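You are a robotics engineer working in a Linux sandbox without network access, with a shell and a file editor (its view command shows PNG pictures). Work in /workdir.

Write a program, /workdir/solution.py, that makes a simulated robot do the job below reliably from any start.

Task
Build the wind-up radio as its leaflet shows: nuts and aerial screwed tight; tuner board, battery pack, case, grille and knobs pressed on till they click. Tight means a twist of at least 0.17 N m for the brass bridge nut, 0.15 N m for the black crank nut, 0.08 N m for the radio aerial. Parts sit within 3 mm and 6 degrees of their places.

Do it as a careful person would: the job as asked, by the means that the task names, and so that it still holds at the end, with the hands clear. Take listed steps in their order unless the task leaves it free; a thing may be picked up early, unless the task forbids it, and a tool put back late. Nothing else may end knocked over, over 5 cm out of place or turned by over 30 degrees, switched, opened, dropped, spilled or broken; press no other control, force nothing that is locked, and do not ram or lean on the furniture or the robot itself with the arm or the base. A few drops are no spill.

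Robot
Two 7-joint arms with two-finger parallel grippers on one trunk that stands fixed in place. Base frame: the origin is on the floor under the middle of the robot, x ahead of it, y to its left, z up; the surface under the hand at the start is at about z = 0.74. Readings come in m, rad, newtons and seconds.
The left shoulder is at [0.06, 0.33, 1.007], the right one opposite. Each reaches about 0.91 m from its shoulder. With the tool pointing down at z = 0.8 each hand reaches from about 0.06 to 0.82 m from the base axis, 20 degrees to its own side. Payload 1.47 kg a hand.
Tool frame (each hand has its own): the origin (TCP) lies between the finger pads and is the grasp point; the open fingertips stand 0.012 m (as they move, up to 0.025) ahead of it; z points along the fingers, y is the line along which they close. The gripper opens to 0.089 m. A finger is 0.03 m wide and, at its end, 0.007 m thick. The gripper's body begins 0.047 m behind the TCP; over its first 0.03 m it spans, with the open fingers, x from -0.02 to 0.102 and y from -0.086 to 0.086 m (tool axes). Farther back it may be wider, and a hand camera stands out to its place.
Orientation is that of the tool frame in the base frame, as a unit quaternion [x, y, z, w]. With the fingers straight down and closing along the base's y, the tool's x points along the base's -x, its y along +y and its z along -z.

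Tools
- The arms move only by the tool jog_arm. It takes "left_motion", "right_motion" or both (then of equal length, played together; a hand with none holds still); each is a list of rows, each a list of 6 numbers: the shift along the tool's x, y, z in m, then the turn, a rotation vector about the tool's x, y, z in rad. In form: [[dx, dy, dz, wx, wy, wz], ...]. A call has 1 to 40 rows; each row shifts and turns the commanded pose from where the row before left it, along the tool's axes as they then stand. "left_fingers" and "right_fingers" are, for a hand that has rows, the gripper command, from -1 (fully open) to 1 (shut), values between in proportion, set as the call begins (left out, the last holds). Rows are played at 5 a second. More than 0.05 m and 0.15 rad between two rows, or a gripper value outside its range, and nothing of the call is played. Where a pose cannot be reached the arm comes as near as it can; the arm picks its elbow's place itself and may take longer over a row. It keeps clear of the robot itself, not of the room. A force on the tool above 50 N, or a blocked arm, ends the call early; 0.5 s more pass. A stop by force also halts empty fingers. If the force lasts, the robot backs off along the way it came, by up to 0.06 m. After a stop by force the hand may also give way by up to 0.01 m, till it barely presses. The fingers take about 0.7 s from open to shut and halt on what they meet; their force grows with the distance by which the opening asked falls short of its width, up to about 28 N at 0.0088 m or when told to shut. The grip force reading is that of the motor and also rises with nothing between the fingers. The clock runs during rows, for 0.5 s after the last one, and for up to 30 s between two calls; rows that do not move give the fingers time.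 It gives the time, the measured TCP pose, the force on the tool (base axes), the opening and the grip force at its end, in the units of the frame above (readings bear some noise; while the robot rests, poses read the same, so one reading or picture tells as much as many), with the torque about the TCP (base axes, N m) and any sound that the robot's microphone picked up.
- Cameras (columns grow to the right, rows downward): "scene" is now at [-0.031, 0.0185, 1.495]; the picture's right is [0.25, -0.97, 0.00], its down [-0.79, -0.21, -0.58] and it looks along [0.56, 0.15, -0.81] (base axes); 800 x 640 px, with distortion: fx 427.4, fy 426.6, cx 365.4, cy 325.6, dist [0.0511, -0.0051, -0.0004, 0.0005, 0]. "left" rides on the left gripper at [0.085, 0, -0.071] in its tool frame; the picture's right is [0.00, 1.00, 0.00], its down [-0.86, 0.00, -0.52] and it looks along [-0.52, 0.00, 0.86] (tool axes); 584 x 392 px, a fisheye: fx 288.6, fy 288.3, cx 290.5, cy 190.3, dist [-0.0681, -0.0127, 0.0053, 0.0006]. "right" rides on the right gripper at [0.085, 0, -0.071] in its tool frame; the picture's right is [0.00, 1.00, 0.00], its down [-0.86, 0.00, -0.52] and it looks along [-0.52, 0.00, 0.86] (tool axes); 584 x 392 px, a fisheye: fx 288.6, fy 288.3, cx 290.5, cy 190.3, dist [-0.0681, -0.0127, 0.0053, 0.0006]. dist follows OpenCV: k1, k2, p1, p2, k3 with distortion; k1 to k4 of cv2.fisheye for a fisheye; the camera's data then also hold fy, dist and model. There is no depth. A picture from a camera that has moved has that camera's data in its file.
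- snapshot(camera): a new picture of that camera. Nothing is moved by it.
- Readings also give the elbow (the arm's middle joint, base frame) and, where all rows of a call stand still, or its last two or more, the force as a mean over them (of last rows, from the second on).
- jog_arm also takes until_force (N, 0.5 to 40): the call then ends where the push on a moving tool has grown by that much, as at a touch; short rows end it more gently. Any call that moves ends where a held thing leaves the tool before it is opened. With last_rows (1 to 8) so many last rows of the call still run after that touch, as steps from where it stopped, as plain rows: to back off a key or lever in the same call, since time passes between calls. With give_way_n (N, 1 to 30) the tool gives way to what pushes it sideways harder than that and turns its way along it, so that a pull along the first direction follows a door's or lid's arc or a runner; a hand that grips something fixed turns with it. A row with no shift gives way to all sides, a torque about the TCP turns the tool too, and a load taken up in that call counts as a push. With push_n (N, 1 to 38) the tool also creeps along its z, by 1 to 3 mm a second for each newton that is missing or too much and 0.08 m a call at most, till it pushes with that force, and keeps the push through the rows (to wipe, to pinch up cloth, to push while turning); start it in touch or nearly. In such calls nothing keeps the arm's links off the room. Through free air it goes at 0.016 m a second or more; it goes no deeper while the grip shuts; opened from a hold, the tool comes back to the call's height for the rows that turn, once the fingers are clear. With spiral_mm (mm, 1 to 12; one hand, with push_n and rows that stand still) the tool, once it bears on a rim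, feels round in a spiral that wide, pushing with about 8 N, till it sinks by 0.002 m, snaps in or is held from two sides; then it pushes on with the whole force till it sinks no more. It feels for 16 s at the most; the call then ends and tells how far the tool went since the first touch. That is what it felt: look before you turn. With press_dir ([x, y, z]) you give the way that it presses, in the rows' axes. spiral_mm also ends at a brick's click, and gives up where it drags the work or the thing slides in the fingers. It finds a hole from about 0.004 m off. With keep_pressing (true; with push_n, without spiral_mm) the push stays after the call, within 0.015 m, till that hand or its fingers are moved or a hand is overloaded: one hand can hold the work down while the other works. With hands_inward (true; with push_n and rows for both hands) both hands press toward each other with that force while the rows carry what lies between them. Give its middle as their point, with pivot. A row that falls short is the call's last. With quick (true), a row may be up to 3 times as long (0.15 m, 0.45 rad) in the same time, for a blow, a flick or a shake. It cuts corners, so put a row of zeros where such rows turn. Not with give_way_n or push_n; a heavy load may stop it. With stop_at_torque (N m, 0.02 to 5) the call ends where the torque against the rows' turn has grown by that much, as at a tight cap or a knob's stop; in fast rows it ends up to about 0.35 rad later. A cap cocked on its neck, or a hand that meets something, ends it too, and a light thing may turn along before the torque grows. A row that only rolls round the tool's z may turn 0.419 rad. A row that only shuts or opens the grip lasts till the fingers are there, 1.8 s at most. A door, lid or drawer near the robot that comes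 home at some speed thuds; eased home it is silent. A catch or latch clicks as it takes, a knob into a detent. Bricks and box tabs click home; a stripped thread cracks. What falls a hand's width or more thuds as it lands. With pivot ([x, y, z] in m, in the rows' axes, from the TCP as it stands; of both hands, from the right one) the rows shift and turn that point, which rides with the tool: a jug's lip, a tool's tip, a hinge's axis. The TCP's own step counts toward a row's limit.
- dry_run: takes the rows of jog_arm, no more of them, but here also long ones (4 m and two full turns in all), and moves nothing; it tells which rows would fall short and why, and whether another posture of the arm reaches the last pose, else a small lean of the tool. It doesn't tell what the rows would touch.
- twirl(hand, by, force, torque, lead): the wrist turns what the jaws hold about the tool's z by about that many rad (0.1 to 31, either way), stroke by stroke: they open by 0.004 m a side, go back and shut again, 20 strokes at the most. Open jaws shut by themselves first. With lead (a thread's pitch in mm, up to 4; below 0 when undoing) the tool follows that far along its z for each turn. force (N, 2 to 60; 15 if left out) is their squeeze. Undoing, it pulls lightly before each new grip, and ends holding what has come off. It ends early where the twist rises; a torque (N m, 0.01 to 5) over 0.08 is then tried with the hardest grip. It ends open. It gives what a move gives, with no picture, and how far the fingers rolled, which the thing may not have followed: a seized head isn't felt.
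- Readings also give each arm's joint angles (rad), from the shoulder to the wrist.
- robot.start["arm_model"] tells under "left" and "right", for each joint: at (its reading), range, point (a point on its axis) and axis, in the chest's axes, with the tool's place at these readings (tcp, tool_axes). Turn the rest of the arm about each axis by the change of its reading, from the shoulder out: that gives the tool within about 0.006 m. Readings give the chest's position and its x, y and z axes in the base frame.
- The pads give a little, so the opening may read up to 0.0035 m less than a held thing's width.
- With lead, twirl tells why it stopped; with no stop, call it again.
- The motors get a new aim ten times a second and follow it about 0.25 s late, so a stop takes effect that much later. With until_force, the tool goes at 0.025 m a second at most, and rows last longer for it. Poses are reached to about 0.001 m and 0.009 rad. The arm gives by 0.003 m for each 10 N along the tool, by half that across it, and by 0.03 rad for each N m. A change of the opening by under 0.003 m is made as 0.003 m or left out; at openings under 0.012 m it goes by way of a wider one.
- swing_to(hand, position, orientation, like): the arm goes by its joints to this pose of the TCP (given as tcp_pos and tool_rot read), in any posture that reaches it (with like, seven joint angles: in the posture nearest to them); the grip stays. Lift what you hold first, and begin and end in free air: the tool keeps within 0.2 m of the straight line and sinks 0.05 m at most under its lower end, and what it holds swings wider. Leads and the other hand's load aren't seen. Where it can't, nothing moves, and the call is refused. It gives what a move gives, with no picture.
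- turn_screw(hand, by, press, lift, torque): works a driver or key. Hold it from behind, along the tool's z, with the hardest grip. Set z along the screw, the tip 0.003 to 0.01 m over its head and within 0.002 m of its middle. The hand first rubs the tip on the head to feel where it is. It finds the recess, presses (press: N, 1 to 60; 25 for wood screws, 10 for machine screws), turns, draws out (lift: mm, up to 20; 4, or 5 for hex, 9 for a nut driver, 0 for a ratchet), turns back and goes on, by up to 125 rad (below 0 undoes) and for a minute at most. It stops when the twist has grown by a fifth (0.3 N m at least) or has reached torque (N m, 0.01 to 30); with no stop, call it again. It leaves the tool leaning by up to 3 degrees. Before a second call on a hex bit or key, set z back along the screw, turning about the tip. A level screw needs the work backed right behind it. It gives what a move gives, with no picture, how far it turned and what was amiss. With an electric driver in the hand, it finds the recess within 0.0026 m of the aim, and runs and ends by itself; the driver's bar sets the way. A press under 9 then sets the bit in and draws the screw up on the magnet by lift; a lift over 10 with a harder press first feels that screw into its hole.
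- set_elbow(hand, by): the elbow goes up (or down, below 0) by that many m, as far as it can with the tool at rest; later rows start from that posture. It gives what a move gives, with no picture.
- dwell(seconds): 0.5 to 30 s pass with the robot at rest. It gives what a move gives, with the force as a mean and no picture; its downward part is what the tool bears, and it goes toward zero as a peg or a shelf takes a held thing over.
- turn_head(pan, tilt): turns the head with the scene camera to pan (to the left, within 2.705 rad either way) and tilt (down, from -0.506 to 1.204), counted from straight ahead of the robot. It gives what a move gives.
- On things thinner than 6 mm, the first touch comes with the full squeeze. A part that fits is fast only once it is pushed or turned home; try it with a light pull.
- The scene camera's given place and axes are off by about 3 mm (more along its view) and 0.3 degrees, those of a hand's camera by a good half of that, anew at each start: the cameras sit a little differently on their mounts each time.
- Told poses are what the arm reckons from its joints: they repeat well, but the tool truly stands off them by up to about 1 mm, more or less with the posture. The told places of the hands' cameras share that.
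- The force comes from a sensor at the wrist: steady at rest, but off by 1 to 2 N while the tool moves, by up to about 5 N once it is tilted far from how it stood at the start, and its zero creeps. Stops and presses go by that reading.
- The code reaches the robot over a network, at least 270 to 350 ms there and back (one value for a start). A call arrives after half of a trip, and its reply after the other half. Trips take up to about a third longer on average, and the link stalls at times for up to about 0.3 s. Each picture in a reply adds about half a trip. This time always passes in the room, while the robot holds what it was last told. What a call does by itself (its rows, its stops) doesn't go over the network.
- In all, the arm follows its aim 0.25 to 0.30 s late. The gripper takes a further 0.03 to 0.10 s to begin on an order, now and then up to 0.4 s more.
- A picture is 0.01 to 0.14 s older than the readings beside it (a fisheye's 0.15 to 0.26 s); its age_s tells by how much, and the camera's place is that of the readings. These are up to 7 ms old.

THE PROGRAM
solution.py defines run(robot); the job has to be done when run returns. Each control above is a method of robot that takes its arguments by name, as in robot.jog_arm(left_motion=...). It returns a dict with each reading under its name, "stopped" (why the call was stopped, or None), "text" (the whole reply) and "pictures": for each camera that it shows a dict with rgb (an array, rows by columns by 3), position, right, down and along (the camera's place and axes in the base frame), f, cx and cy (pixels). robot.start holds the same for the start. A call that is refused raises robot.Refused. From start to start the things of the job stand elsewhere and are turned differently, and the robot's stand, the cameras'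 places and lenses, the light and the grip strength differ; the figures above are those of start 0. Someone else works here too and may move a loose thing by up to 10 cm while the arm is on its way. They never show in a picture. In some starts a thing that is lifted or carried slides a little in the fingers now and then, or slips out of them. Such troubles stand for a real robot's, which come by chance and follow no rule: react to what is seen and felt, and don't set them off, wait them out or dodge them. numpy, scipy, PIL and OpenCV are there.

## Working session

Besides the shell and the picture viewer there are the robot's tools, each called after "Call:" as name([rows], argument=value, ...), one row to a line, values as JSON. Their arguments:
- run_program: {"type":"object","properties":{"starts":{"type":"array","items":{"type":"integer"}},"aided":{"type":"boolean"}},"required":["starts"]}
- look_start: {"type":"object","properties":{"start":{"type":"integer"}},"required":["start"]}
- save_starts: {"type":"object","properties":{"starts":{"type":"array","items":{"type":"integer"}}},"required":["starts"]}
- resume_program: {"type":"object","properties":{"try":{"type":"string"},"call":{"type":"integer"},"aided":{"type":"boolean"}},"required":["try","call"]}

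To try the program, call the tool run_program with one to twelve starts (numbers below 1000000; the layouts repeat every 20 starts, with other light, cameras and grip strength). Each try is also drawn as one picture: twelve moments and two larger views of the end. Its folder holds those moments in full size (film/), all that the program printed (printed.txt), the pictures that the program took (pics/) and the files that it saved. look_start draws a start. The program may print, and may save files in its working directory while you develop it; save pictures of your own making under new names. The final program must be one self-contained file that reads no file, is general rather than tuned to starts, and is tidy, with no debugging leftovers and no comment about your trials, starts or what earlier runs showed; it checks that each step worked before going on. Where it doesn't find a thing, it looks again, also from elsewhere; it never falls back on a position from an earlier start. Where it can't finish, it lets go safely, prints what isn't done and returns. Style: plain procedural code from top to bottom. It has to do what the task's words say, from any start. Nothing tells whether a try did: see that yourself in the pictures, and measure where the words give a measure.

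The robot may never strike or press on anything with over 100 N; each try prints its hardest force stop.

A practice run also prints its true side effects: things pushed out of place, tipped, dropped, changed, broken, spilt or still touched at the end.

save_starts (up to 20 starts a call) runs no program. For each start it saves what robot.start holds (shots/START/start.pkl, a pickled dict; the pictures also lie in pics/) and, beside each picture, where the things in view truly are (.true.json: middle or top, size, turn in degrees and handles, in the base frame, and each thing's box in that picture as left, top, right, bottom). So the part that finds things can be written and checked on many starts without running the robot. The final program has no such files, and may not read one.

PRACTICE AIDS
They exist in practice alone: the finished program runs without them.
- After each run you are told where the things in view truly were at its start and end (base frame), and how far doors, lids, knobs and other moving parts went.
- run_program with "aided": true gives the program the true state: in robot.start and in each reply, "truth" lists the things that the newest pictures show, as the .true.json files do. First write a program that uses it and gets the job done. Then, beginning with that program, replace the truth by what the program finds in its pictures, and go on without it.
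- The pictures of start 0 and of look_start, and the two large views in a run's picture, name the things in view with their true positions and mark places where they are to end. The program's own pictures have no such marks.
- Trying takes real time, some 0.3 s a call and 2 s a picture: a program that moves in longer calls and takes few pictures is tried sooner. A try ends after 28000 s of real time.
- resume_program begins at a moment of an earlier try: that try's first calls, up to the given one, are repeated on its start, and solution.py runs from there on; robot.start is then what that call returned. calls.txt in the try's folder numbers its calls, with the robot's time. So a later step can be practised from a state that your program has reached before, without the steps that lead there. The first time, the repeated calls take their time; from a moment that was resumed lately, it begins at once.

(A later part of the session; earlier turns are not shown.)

```bash
cd /workdir/w; wc -l src/*.py; cat src/e_arm.py
```

```text
   124 src/a_models.py
   164 src/b_geom.py
   115 src/c_fit.py
   374 src/d_find.py
   343 src/e_arm.py
   272 src/f_plan.py
   185 src/g_look.py
   418 src/h_work.py
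   118 src/i_run.py
  2113 total


# ---------------------------------------------------------------------------------------------------- the arms

HANDS = ("left", "right")
SHOULDERS = {"left": np.array([0.06, 0.33, 1.007]), "right": np.array([0.06, -0.33, 1.007])}
MIRRORED = {"left": np.array([-1, 1, -1, 1, -1, 1, -1]), "right": np.ones(7)}
JOINT_LIMITS = np.array([[-2.95, -1.9, -2.95, 0.1, -2.95, -1.55, -2.95], [2.95, 1.95, 2.95, 3.0, 2.95, 3.0, 2.95]])
UPPER_ARM, FOREARM, WRIST = (0.293, 0.0525), (0.3425, 0.0775), (0.2469, 0.076)
ARM_RADIUS = 0.08
OPEN = 0.0888
GAP = 5 * MM


class Trouble(Exception):
    """Something didn't go as planned, so that the program has to look and plan afresh."""


def pointing(yaw, lean=0.0):
    """The tool's axes with its camera on the side of yaw, and the fingers leaning from straight down toward it."""
    return rot([0, 0, yaw]) @ rot([0, -lean, 0]) @ np.diag([1.0, -1.0, -1.0])


def dot(first, second):
    return np.einsum("...i,...i->...", first, second)


def postures(job, hand, tools, ground, rolls=59):
    """The easiest joint angles for each pose of the tool, and their strain (inf where the arm can't get there).

    For each angle of the last joint the others follow in closed form."""
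    roll = np.linspace(-2.9, 2.9, rolls)
    x, y, z, place = (tools[:, None, :3, i] for i in range(4))
    crank = np.sin(roll)[:, None] * y - np.cos(roll)[:, None] * x
    hinge = np.cross(z, crank)
    reach = place + WRIST[1] * crank - WRIST[0] * z - SHOULDERS[hand]
    span, way = length(reach), unit(reach)
    upper, lower = np.hypot(*UPPER_ARM), np.hypot(*FOREARM)
    bend = np.arccos(np.clip((span ** 2 - upper ** 2 - lower ** 2) / (2 * upper * lower), -1, 1))
    rise = np.arctan2(lower * np.sin(bend), upper + lower * np.cos(bend))
    first = rise + np.arctan2(*UPPER_ARM[::-1])
    second = bend - rise + np.arctan2(*FOREARM[::-1])
    across = hinge - dot(way, hinge)[..., None] * way
    swivel = -dot(way, hinge) / (np.tan(second) * length(across) + 1e-12)
    below = np.cross(way, unit(across))
    below *= np.where(below[..., 2:] > 0, -1, 1) * np.sqrt(1 - np.clip(swivel, -1, 1) ** 2)[..., None]
    inward = np.clip(swivel, -1, 1)[..., None] * unit(across) + below
    pivot = np.cross(way, inward)
    upper_axis = np.cos(first)[..., None] * way - np.sin(first)[..., None] * inward
    lower_axis = np.cos(second)[..., None] * way + np.sin(second)[..., None] * inward
    twist = np.arctan2(pivot[..., 2], -np.cross(pivot, upper_axis)[..., 2])
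    side = np.where(np.abs(twist) > np.pi / 2, -1, 1)
    joints = np.stack([np.arctan2(side * upper_axis[..., 1], side * upper_axis[..., 0]),
                       side * np.arccos(np.clip(upper_axis[..., 2], -1, 1)), np.arctan(np.tan(twist)), first + second,
                       np.arctan2(-dot(hinge, np.cross(pivot, lower_axis)), dot(hinge, pivot)),
                       np.arctan2(-dot(crank, lower_axis), dot(z, lower_axis)), roll + 0 * span], -1)
    elbow = SHOULDERS[hand] + upper * (np.cos(rise)[..., None] * way - np.sin(rise)[..., None] * inward)
    wrist = SHOULDERS[hand] + reach
    apart = np.minimum(length((wrist - SHOULDERS[hand] * [1, -1, 1])[..., :2]) - 0.2, length(wrist[..., :2] + [0.05, 0]) - 0.15)
    possible = ((np.abs(swivel) < 1) & (span < upper + lower - 0.012) & (apart > 0) & within_limits(joints)
                & (arm_room(job, elbow, wrist, lower_axis, ground) > 0))
    strain = np.where(possible, 2 * pivot[..., 2] ** 2 + 0.15 * joints[..., 4] ** 2 + (np.maximum(span - 0.595, 0) / 0.025) ** 2
                      + 6 * np.maximum(np.abs(roll) - 2.4, 0) ** 2 + (np.maximum(0.3 - span, 0) / 0.05) ** 2
                      + 2 * np.clip(-joints[..., 5], 0, 0.5), np.inf)
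    return joints[np.arange(len(tools)), strain.argmin(1)] * MIRRORED[hand], strain.min(1)


def within_limits(joints, leeway=0.0):
    return ((joints > JOINT_LIMITS[0] - leeway) & (joints < JOINT_LIMITS[1] + leeway)).all(-1)


def limb(job, hand, joints):
    """The tool's pose at these joint angles, a point on each joint's axis, and these axes."""
    model = job.arm_model[hand]
    moved, points, axes = frame(job.reading["chest position"]), [], []
    for point, axis, change in zip(np.array(model["point"]), unit(np.array(model["axis"])), joints - model["at"]):
        points.append(carry(moved, point))
        axes.append(moved[:3, :3] @ axis)
        moved = moved @ turned(np.eye(4), axis * change, point)
    return moved @ frame(model["tcp"], np.transpose(model["tool_axes"])), np.array(points), np.array(axes)


def track(job, hand, joints, poses):
    """The angles that the joints go through, from these on, as the tool follows the poses. The arm makes each step
    with the least motion, sparing the joints that are near their ends, so its elbow wanders."""
    way = [np.array(joints)]
    for pose in np.repeat(poses, 2, 0):
        here, points, axes = limb(job, hand, way[-1])
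        ease = 1 / (1 + np.array([4, 0, 4, 0, 4, 0, 4]) * np.maximum(np.abs(way[-1]) - 2.2, 0) ** 2)
        slopes = np.hstack([np.cross(axes, here[:3, 3] - points), axes]).T * ease
        error = np.concatenate([(pose - here)[:3, 3], rotvec(pose @ inverse(here))])
        way.append(way[-1] + ease * (slopes.T @ np.linalg.solve(slopes @ slopes.T + 1e-4 * np.eye(6), error)))
    return np.array(way[::2])


def terrain(job, without=None):
    """The heights of all that stands about, widened by 2, 7 and 16 mm for the hand and by its radius for the arm."""
    top = heights([thing for thing in job.things if thing is not without and thing is not job.held])
    return [widened(top, margin * MM) for margin in (2, 7, 16)] + [cv2.dilate(top, np.ones((51, 51)))]


def above(field, points):
    return points[..., 2] - field[cells(points)]


def arm_room(job, elbow, wrist, forearm, ground):
    """How far the arm stays from the wall beside the table, and from what stands on the table."""
    points = np.array([elbow, wrist - FOREARM[0] * forearm, wrist - FOREARM[0] / 3 * forearm, wrist])
    return np.minimum(points[..., 1] - job.wall, above(ground[3], points) + 0.01).min(0) - ARM_RADIUS


def passable(job, hand, way, ground):
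    """Whether the arm can go through these joint angles without coming too near anything, or nearer than it began."""
    _, points, axes = map(np.array, zip(*(limb(job, hand, joints) for joints in way)))
    room = arm_room(job, points[:, 3], points[:, 5], axes[:, 4], ground)
    return room.min() > min(room[0], 0) - 6 * MM and within_limits(way[1:] * MIRRORED[hand], 0.08).all()


def lattice(solids, step):
    """Points all over the faces of these blocks."""
    points = []
    for _, x, y, z0, z1, a, b, _ in solids:
        low, high = np.array([x - a, y - b, z0]), np.array([x + a, y + b, z1])
        grid = np.stack(np.meshgrid(*(np.linspace(0, 1, int(size / step) + 2) for size in high - low)), -1).reshape(-1, 3)
        points.append(low + grid[(grid % 1 == 0).any(1)] * (high - low))
    return np.concatenate(points)


@functools.cache
def hand_points(width, gap=GAP):
    """Points on the fingers, from where they hold this width to where they have let it go, and on the rest of the hand."""
    half, tip, gap = width / MM / 2, tip_reach(width) / MM, gap / MM
    tips = [solid for side in (-1, 1) for solid in (
        block("black", 29.4, 7.8 + gap, tip - 38, tip, y=side * (half + 3.9 + gap / 2)),
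        block("black", 20, 0, tip - 38, tip - 13, y=side * (half + gap + 12.5)))]
    rest = [block("black", 24, 2 * (half + gap + 20), -47, tip - 40, y=0), block("black", 24, 2 * half + 2 * gap + 100, -80, tip - 55),
            block("white", 42, 106, -110, -47), block("white", 78, 104, -170, -110), block("white", 90, 90, -250, -170),
            block("black", 20, 28, -125, -75, x=-48), block("black", 36, 46, -110, -57, x=84),
            block("black", 46, 40, -170, -90, x=43)]
    rest = lattice(rest, 14 * MM)
    return lattice(tips, 6.5 * MM), rest[(np.abs(rest[:, 1]) > width / 2) | (rest[:, 2] < -46 * MM)]


def skin(solids):
    """Points on the solids' edges, and all over their flat faces."""
    return np.concatenate([edges(solids, 10 * MM)[0], *(lattice([solid], 20 * MM) for solid in solids if solid[0])])


SKINS = {kind: skin(solids) for kind, solids in SHAPES.items()}


def placed(poses, points):
    return points @ poses[:, :3, :3].transpose(0, 2, 1) + poses[:, None, :3, 3]


def crowding(job, tools, width, ground, gap=GAP):
    """For each pose of the tool, how near the hand comes to other things: 0 if not at all, inf if it would touch."""
    tips, rest = (placed(tools, points) for points in hand_points(width, gap))
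    touching = (above(ground[0], tips).min(1) < 0.9 * MM) | (above(ground[1], rest).min(1) < 4 * MM)
    return np.where(touching | (rest[..., 1].min(1) < job.wall + 0.015), np.inf,
                    0.8 * (above(ground[1], tips).min(1) < 0) + 0.3 * (above(ground[2], tips).min(1) < 0)
                    + 0.6 * (above(ground[2], rest).min(1) < 9 * MM))


def act(job, control, **arguments):
    """Works one of the robot's controls and notes the readings."""
    job.reading.update(getattr(job.robot, control)(**arguments))
    for sound in re.findall(r"\b(snap|click|pop)\b", job.reading["text"]):
        job.clicked = sound != "pop"
    if "right forearm leant" in job.reading["text"]:
        job.wall += 0.015
    if job.held and opening(job, job.held.hand) < job.held.width / 2:
        thing, job.held = job.held, None
        pose = tool(job, thing.hand) @ thing.in_hand
        thing.pose, thing.sure = raised(pose, TABLE - bottom(thing.kind, pose)), False
        raise Trouble(f"the {thing.kind} slipped out of the fingers")


def tool(job, hand):
    return frame(job.reading[f"{hand}_tcp_pos"], Rotation.from_quat(job.reading[f"{hand}_tool_rot"]).as_matrix())


def angles(job, hand):
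    return np.array(job.reading[f"{hand}_joint angles"])


def opening(job, hand):
    return job.reading[f"{hand}_grip_width"]


def straight(start, end, step=0.04, yaw=0.0, turn=0.13):
    """Poses on the straight way from start to end, without the start, at most a step and a turn apart. Of the whole
    turn, yaw is made about the vertical."""
    way, rest = (end - start)[:3, 3], rotvec(rot(-yaw * UP) @ end[:3, :3] @ start[:3, :3].T)
    count = int(max(length(way) / step, length(rest + yaw * UP) / turn)) + 1
    return [frame(start[:3, 3] + share * way, rot(share * yaw * UP) @ rot(share * rest) @ start[:3, :3])
            for share in np.arange(1, count + 1) / count]


def rows(start, poses):
    steps = [inverse(before) @ after for before, after in zip([start, *poses], poses)]
    return np.array([[*step[:3, 3], *rotvec(step)] for step in steps]).tolist()


def follow(job, hand, start, poses, width=None, **options):
    """Moves the hand, which stands at start, through the poses; width sets the fingers as it begins."""
    if width is not None:
        options[f"{hand}_fingers"] = float(np.clip(1 - 2 * width / OPEN, -1, 1))
    for first in range(0, len(poses), 40):
        act(job, "jog_arm", **{f"{hand}_motion": rows(start, poses)[first:first + 40]}, **options)
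        if job.reading["stopped"]:
            return False
    return True


def move(job, hand, goal, step=0.04, **options):
    """Moves the hand straight to the pose. Tells whether nothing stopped it."""
    return follow(job, hand, tool(job, hand), straight(tool(job, hand), goal, step), **options)


def set_fingers(job, hand, width):
    follow(job, hand, np.eye(4), [np.eye(4)], width)


def in_reach(job, hand, start, poses):
    return "short" not in job.robot.dry_run(**{f"{hand}_motion": rows(start, poses)})["text"]


def arrived(job, hand, goal):
    error = inverse(goal) @ tool(job, hand)
    return length(error[:3, 3]) < 6 * MM and length(rotvec(error)) < 0.05


def outline(job, hand, tools):
    """Points on the hand and its load at these poses of the tool."""
    points = [*hand_points(round(opening(job, hand), 2), 0.0)]
    if job.held and job.held.hand == hand:
        points.append(carry(job.held.in_hand, SKINS[job.held.kind]))
    return placed(np.array(tools), np.concatenate(points))


def headroom(job, hand, tools, ground):
    """How far the hand and its load stay above everything at these poses of the tool (0 if they come near the wall)."""
    points = outline(job, hand, tools)
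    return above(ground[2], points).min() * (points[..., 1].min() > job.wall + 0.012)


def glide(job, hand, goal, ground):
    """Takes the hand up, straight across as low as is clear, and down to the goal. Tells whether the arm can."""
    here = tool(job, hand)
    turn = (goal @ inverse(here))[:2, :2]
    shortest = np.arctan2(turn[1, 0] - turn[0, 1], np.trace(turn))
    for yaw in (shortest, shortest - np.copysign(2 * np.pi, shortest)):
        for height in min(here[2, 3], goal[2, 3]) + np.arange(0, 0.3, 0.015):
            start, end = (raised(pose, max(height - pose[2, 3], 0)) for pose in (here, goal))
            way = [start, *straight(start, end, yaw=yaw)]
            if headroom(job, hand, way, ground) > 0.012:
                break
        else:
            continue
        way = straight(here, start) + way[1:] + straight(end, goal)
        if (max(pose[2, 2] for pose in way) < -0.3 and passable(job, hand, track(job, hand, angles(job, hand), way), ground)
                and in_reach(job, hand, here, way[:-1][::len(way) // 39 + 1] + way[-1:])):
            follow(job, hand, here, way)
            return arrived(job, hand, goal)
    return False


def perch(job, hand, pose, extra, ground):
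    """The pose raised till the hand may sink in a swing and still pass over the parts, and drawn in to be in reach."""
    tallest = max([carry(thing.pose, HULLS[thing.kind])[:, 2].max() for thing in job.things if thing.kind != "leaflet"] + [TABLE])
    rise = max(tallest + 0.06 - outline(job, hand, [pose])[..., 2].min(), 0) + extra
    inward, shares = unit((SHOULDERS[hand] - pose[:3, 3]) * [1, 1, 0]), np.linspace(0, 0.9, 7)
    poses = np.array([shifted(pose, rise * (UP + share * inward)) for share in shares])
    return poses[(np.minimum(postures(job, hand, poses, ground)[1], 99) + 3 * shares).argmin()]


def legs(tools):
    """The numbers of the poses at which a swing through these poses is broken, so that each leg is nearly straight."""
    places, ends = tools[:, :3, 3], [0]
    for last in range(2, len(places)):
        leg = places[ends[-1]:last + 1]
        stray = length(leg[:, None] - np.linspace(leg[0], leg[-1], 20)).min(1).max()
        if stray > 0.16 or leg[:, 2].min() < leg[[0, -1], 2].min() - 0.035:
            ends.append(last - 1)
    return ends[1:] + [len(places) - 1]


def ascent(pose, top):
    """Poses on the way from a pose to its perch: straight up at first, then slanting."""
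    halfway = raised(pose, (top - pose)[2, 3] / 2)
    return straight(pose, halfway) + straight(halfway, top)


def swing(job, hand, goal, ground):
    """Takes the hand up till the way is clear, by its joints over the goal, and down to it."""
    here = tool(job, hand)
    (final,), (strain,) = postures(job, hand, goal[None], ground, 233)
    for extra in np.arange(0, 0.25, 0.04) if np.isfinite(strain) else []:
        start, end = (perch(job, hand, pose, extra * (pose[2, 3] < 1.1), ground) for pose in (here, goal))
        up, down = track(job, hand, angles(job, hand), ascent(here, start)), track(job, hand, final, ascent(goal, end))[::-1]
        way = np.linspace(up[-1], down[0], 21)
        tools = np.array([limb(job, hand, joints)[0] for joints in way])
        if headroom(job, hand, tools, ground) > 0.04 and passable(job, hand, np.concatenate([up, way, down]), ground):
            break
    else:
        return False
    if not arrived(job, hand, start):
        follow(job, hand, here, ascent(here, start))
    tools[-1] = end
    try:
        for number in legs(tools):
            act(job, "swing_to", hand=hand, position=tools[number, :3, 3].tolist(),
                orientation=Rotation.from_matrix(tools[number, :3, :3]).as_quat().tolist(), like=way[number].tolist())
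            if job.reading["stopped"]:
                return False
    except job.robot.Refused:
        return False
    return arrived(job, hand, goal) or arrived(job, hand, end) and glide(job, hand, goal, ground)


PARKED = {"left": frame([0.2, 0.6, 1.12], pointing(1.1)), "right": frame([0.33, -0.31, 1.38], pointing(0, 0.9))}
READY = {"left": frame([0.45, 0.3, TABLE], pointing(0)), "right": frame([0.45, -0.18, TABLE], pointing(0))}


def park(job, hand):
    if not arrived(job, hand, PARKED[hand]):
        travel(job, hand, PARKED[hand], make_way=False)


def travel(job, hand, goal, make_way=True):
    """Takes the hand through free air to the goal, once the other one is out of the way. A load is kept low."""
    if make_way:
        park(job, HANDS[hand == "left"])
        job.busy = hand
    ground = terrain(job)
    near = length((goal - tool(job, hand))[:3, 3]) < 0.12 and length(rotvec(goal @ inverse(tool(job, hand)))) < 0.6
    ways = (glide, swing) if near or job.held else (swing, glide)
    if any(way(job, hand, goal, ground) for way in ways):
        return
    for stop in (perch(job, hand, READY[hand], 0 if job.held else 0.12, ground), goal):
        if not any(way(job, hand, stop, ground) for way in ways):
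            raise Trouble("the hand found no way")
```

```bash
cd /workdir/w; cat fake.py; cat ed.py; cat devrun.py; cat exp.py
```

```text
from show import *
class Refused(Exception): pass
class Fake:
    Refused=Refused
    def __init__(s,job): s.job=job; s.log=[]; s.minroom=1
    def put(s,h,j):
        T=limb(s.job,h,j)[0]; return {f'{h}_tcp_pos':T[:3,3],f'{h}_tool_rot':Rotation.from_matrix(T[:3,:3]).as_quat(),f'{h}_joint angles':j,'text':'','stopped':None}
    def run(s,k):
        h='left' if 'left_motion' in k else 'right'; T=tool(s.job,h); way=[]
        for r in k[h+'_motion']: T=T@frame(r[:3],rot(r[3:])); way.append(T)
        return h,track(s.job,h,angles(s.job,h),way)
    def jog_arm(s,**k):
        h,J=s.run(k); s.log.append('j%d'%(len(J)-1)); r=s.put(h,J[-1])
        if h+'_fingers' in k: r[h+'_grip_width']=max((1-k[h+'_fingers'])/2*OPEN,s.job.held.width if s.job.held else 0)
        return r
    def dry_run(s,**k): h,J=s.run(k); return {'text':'' if within_limits(J*MIRRORED[h],.08).all() else 'short'}
    def swing_to(s,hand,position,orientation,like):
        s.log.append('S'); T=frame(position,Rotation.from_quat(orientation).as_matrix()); return s.put(hand,track(s.job,hand,like,[T,T])[-1])
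def trial(path,k,verbose=False):
    job=loadjob(f'{path}/s{k}'); st=STEPS[k]; job.robot=R=Fake(job); ts=[t for t in loose(job) if t.kind==st.kind]
    if not ts: return 'none'
    t=ts[0]; stage='plan'
    try:
        w=plan(job,t,st); h=w.hand; t.hand,t.width=h,w.width; G=w.pose@w.grip; set_fingers(job,h,w.width+2*w.gap); R.log=[]
        stage='pick'; travel(job,h,backed(G,stand_off(t,G))); R.log.append('|'); move(job,h,G); t.in_hand=inverse(w.grip); job.held=t; set_fingers(job,h,0); move(job,h,raised(G,.025)); R.log[-3:]=[]
        if w.laying is not None: stage='lay'; travel(job,h,raised(w.laying,.025)@w.grip)
        else:
            stage='put'; tools=seats(job,st)@w.grip; n,_=best_tool(job,tools,[h],t.width,st.entry+.025); travel(job,h,raised(tools[n],st.entry+.025))
        return h[0]+' '+''.join(R.log)
    except Trouble as e: return f'FAIL {stage} {e} '+''.join(R.log)
if __name__=='__main__':
    for path in sys.argv[1:]:
        path,*ks=path.split(':')
        for k in map(int,ks) if ks else range(19):
            if os.path.exists(f'../runs/{path}/s{k}.pkl'): print(path,k,STEPS[k].kind,trial(path,k),flush=True)
def sub(p,*pairs):
    s=open(p).read()
    for a,b in pairs:
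        assert s.count(a)==1,(p,s.count(a),a[:60]); s=s.replace(a,b)
    open(p,'w').write(s)
def between(p,a,b,new):
    s=open(p).read(); i=s.index(a); j=s.index(b,i) if b else len(s); open(p,'w').write(s[:i]+new+s[j:])
import os
os.environ['OMP_NUM_THREADS']=os.environ['OPENBLAS_NUM_THREADS']='1'
import sys,traceback
exec(compile(open('/workdir/w/lib.py').read(),'lib','exec'))
cv2.setNumThreads(1)
REAL=sys.stdout
D=SimpleNamespace(n=0,t=0,views=0,job=None,cpu=0,last=None)
def log(*a): print('%4d %6.1f'%(D.n,D.t),*a,flush=True)
def say(*a): log('##',*a); print(*a,file=REAL,flush=True)
class Proxy:
    def __init__(s,r): s.r=r; s.start=r.start; s.Refused=r.Refused
    def __getattr__(s,name):
        def call(**k):
            try: r=getattr(s.r,name)(**k)
            except s.r.Refused as e: D.n+=1; log('REFUSED',name,e); raise
            if name=='dry_run':
                D.n+=1
                if 'short' in r['text']: log(' . dry_run',r['text'][:200].replace('\n',' '))
                return r
            D.n+=1; D.t=r.get('t',D.t); D.last=r
            h=k.get('hand') or ('left' if 'left_motion' in k else 'right' if 'right_motion' in k else None)
            ex=[l for l in r['text'].split('\n') if l.strip() and not l.startswith(('left_','right_','t:','chest','head pan')) and 'joints allow' not in l and not l.startswith(('hardest press','stops so far'))]
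            ex=[l.replace("the force on the tool changed by as much as was asked; the commanded pose now lies on the row's line, as far along as the tool got",'touch') for l in ex]
            if name not in('snapshot','dwell'):
                a={x:(len(y) if 'motion' in x else np.round(y,3)) for x,y in k.items() if x not in('hand','position','orientation','like')}
                log(' .',name,h,' '.join(f'{x.replace(h+"_","") if h else x}={y}' for x,y in a.items()),*([(np.array(r[h+'_tcp_pos'])*1e3).round(1),'F',r[h+'_force'],'Tz',r[h+'_ft_torque'][2],'w%.1f'%(r[h+'_grip_width']*1e3)] if h else []),' | '.join(ex)[:400])
            return r
        return call
def dump(job,name):
    pickle.dump((D.n,{k:v for k,v in vars(job).items() if k not in('robot',)}|{'reading':{k:v for k,v in job.reading.items() if k!='pictures'}}),open(name+'.pkl','wb')); log('saved',name)
def restore(robot,path):
    n,d=pickle.load(open(path,'rb')); job=SimpleNamespace(**d); job.robot=robot; D.n=n; job.failures=[]; job.leniency=0
    for t in job.things:
        if t.step: t.step=next(s for s in STEPS if s.kind==t.step.kind and np.allclose(s.place[:2,3],t.step.place[:2,3],atol=.002))
    return job
def wrap(name,before=None,after=None):
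    f=globals()[name]
    def g(*a,**k):
        c=before(*a,**k) if before else None
        try: r=f(*a,**k)
        except Trouble as e:
            if after: after(c,e,*a,**k)
            raise
        if after: after(c,r,*a,**k)
        return r
    globals()[name]=g
def keep(view,tag,**info):
    D.views+=1; v={k:x for k,x in vars(view).items() if k in('axes','tool','eye','dist','focus','centre','width','screens')}; v['rgb']=(view.rgb*255).round().astype(np.uint8)
    os.makedirs('v',exist_ok=True); pickle.dump((v,info),open(f'v/{D.n:04d}_{tag}.pkl','wb'))
def brief(t): return '%s%s tilt%.0f c%.1f s%.2f%s'%(t.kind,(middle(t.kind,t.pose)*1e3).round(),np.degrees(tilt(t.pose)),t.colour,t.share,'' if t.sure else '?')
def diff(a,b): e=inverse(a)@b; return '%s %s'%((e[:3,3]*1e3).round(1),np.degrees(rotvec(e)).round(1))
def lean(T): return round(np.degrees(np.arctan2(T[2,0],-T[2,2])))
def gdesc(P,w):
    tip=carry(P,[0,0,tip_reach(w)])*1e3
    return 'w%.0f th%.0f tip%s'%(w*1e3,np.degrees(np.arctan2(P[2,0],-P[2,2])),tip.round())
exec(compile(open('/workdir/w/hooks.py').read(),'hooks','exec'))
def run(robot):
    sys.stdout=open('log.txt','w')
    try:
        exec(compile(open('/workdir/w/exp.py').read(),'exp','exec'),globals()); experiment(Proxy(robot))
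    except BaseException: say(traceback.format_exc()[-900:])
    finally: import resource; log('cpu %.0f rss %d'%(time.process_time(),resource.getrusage(0).ru_maxrss//1024)); sys.stdout=REAL
PATIENCE=900
D.rng=np.random.default_rng(int(os.getcwd().split('start')[1])+1000); D.dropped=set()
def _drop(job,st):
    i=[s is st for s in STEPS].index(True); t=job.held
    if i in D.dropped or st.kind=='case': return
    D.dropped.add(i)
    if D.rng.random()>DROP: return
    tools=seats(job,st)@inverse(t.in_hand); n,h=best_tool(job,tools,[t.hand],t.width,st.entry+.025); g=terrain(job)
    for _ in range(30):
        G=shifted(tools[n],np.r_[D.rng.uniform(-.06,.06,2),st.entry+.025])
        while headroom(job,h,[G],g)<.012 and G[2,3]<1.1: G=raised(G,.01)
        if on_radio(job,SimpleNamespace(kind=t.kind,pose=G@t.in_hand)) and postures(job,h,G[None],g)[1][0]<3: break
    travel(job,h,G); log('DROP',t.kind,carry(inverse(job.chassis.pose)@G@t.in_hand,MIDDLES[t.kind])*1e3//1); D.troubles.append('DROP')
    set_fingers(job,h,t.width+.008); set_fingers(job,h,0)
    if job.held: job.held=None; t.pose=G@t.in_hand; t.sure=False; withdraw(job,t); raise Trouble('dropped')
wrap('put_in',_drop)
DROP=.3
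def experiment(robot):
    job=new_job(robot)
    if take_stock(job):
        for step in STEPS:
            if not carry_out(job,step): break
    dump(job,'end'); leave(job)
    say('undone',[s.kind for s in STEPS if not is_done(job,s)][:2],len(D.troubles))
```

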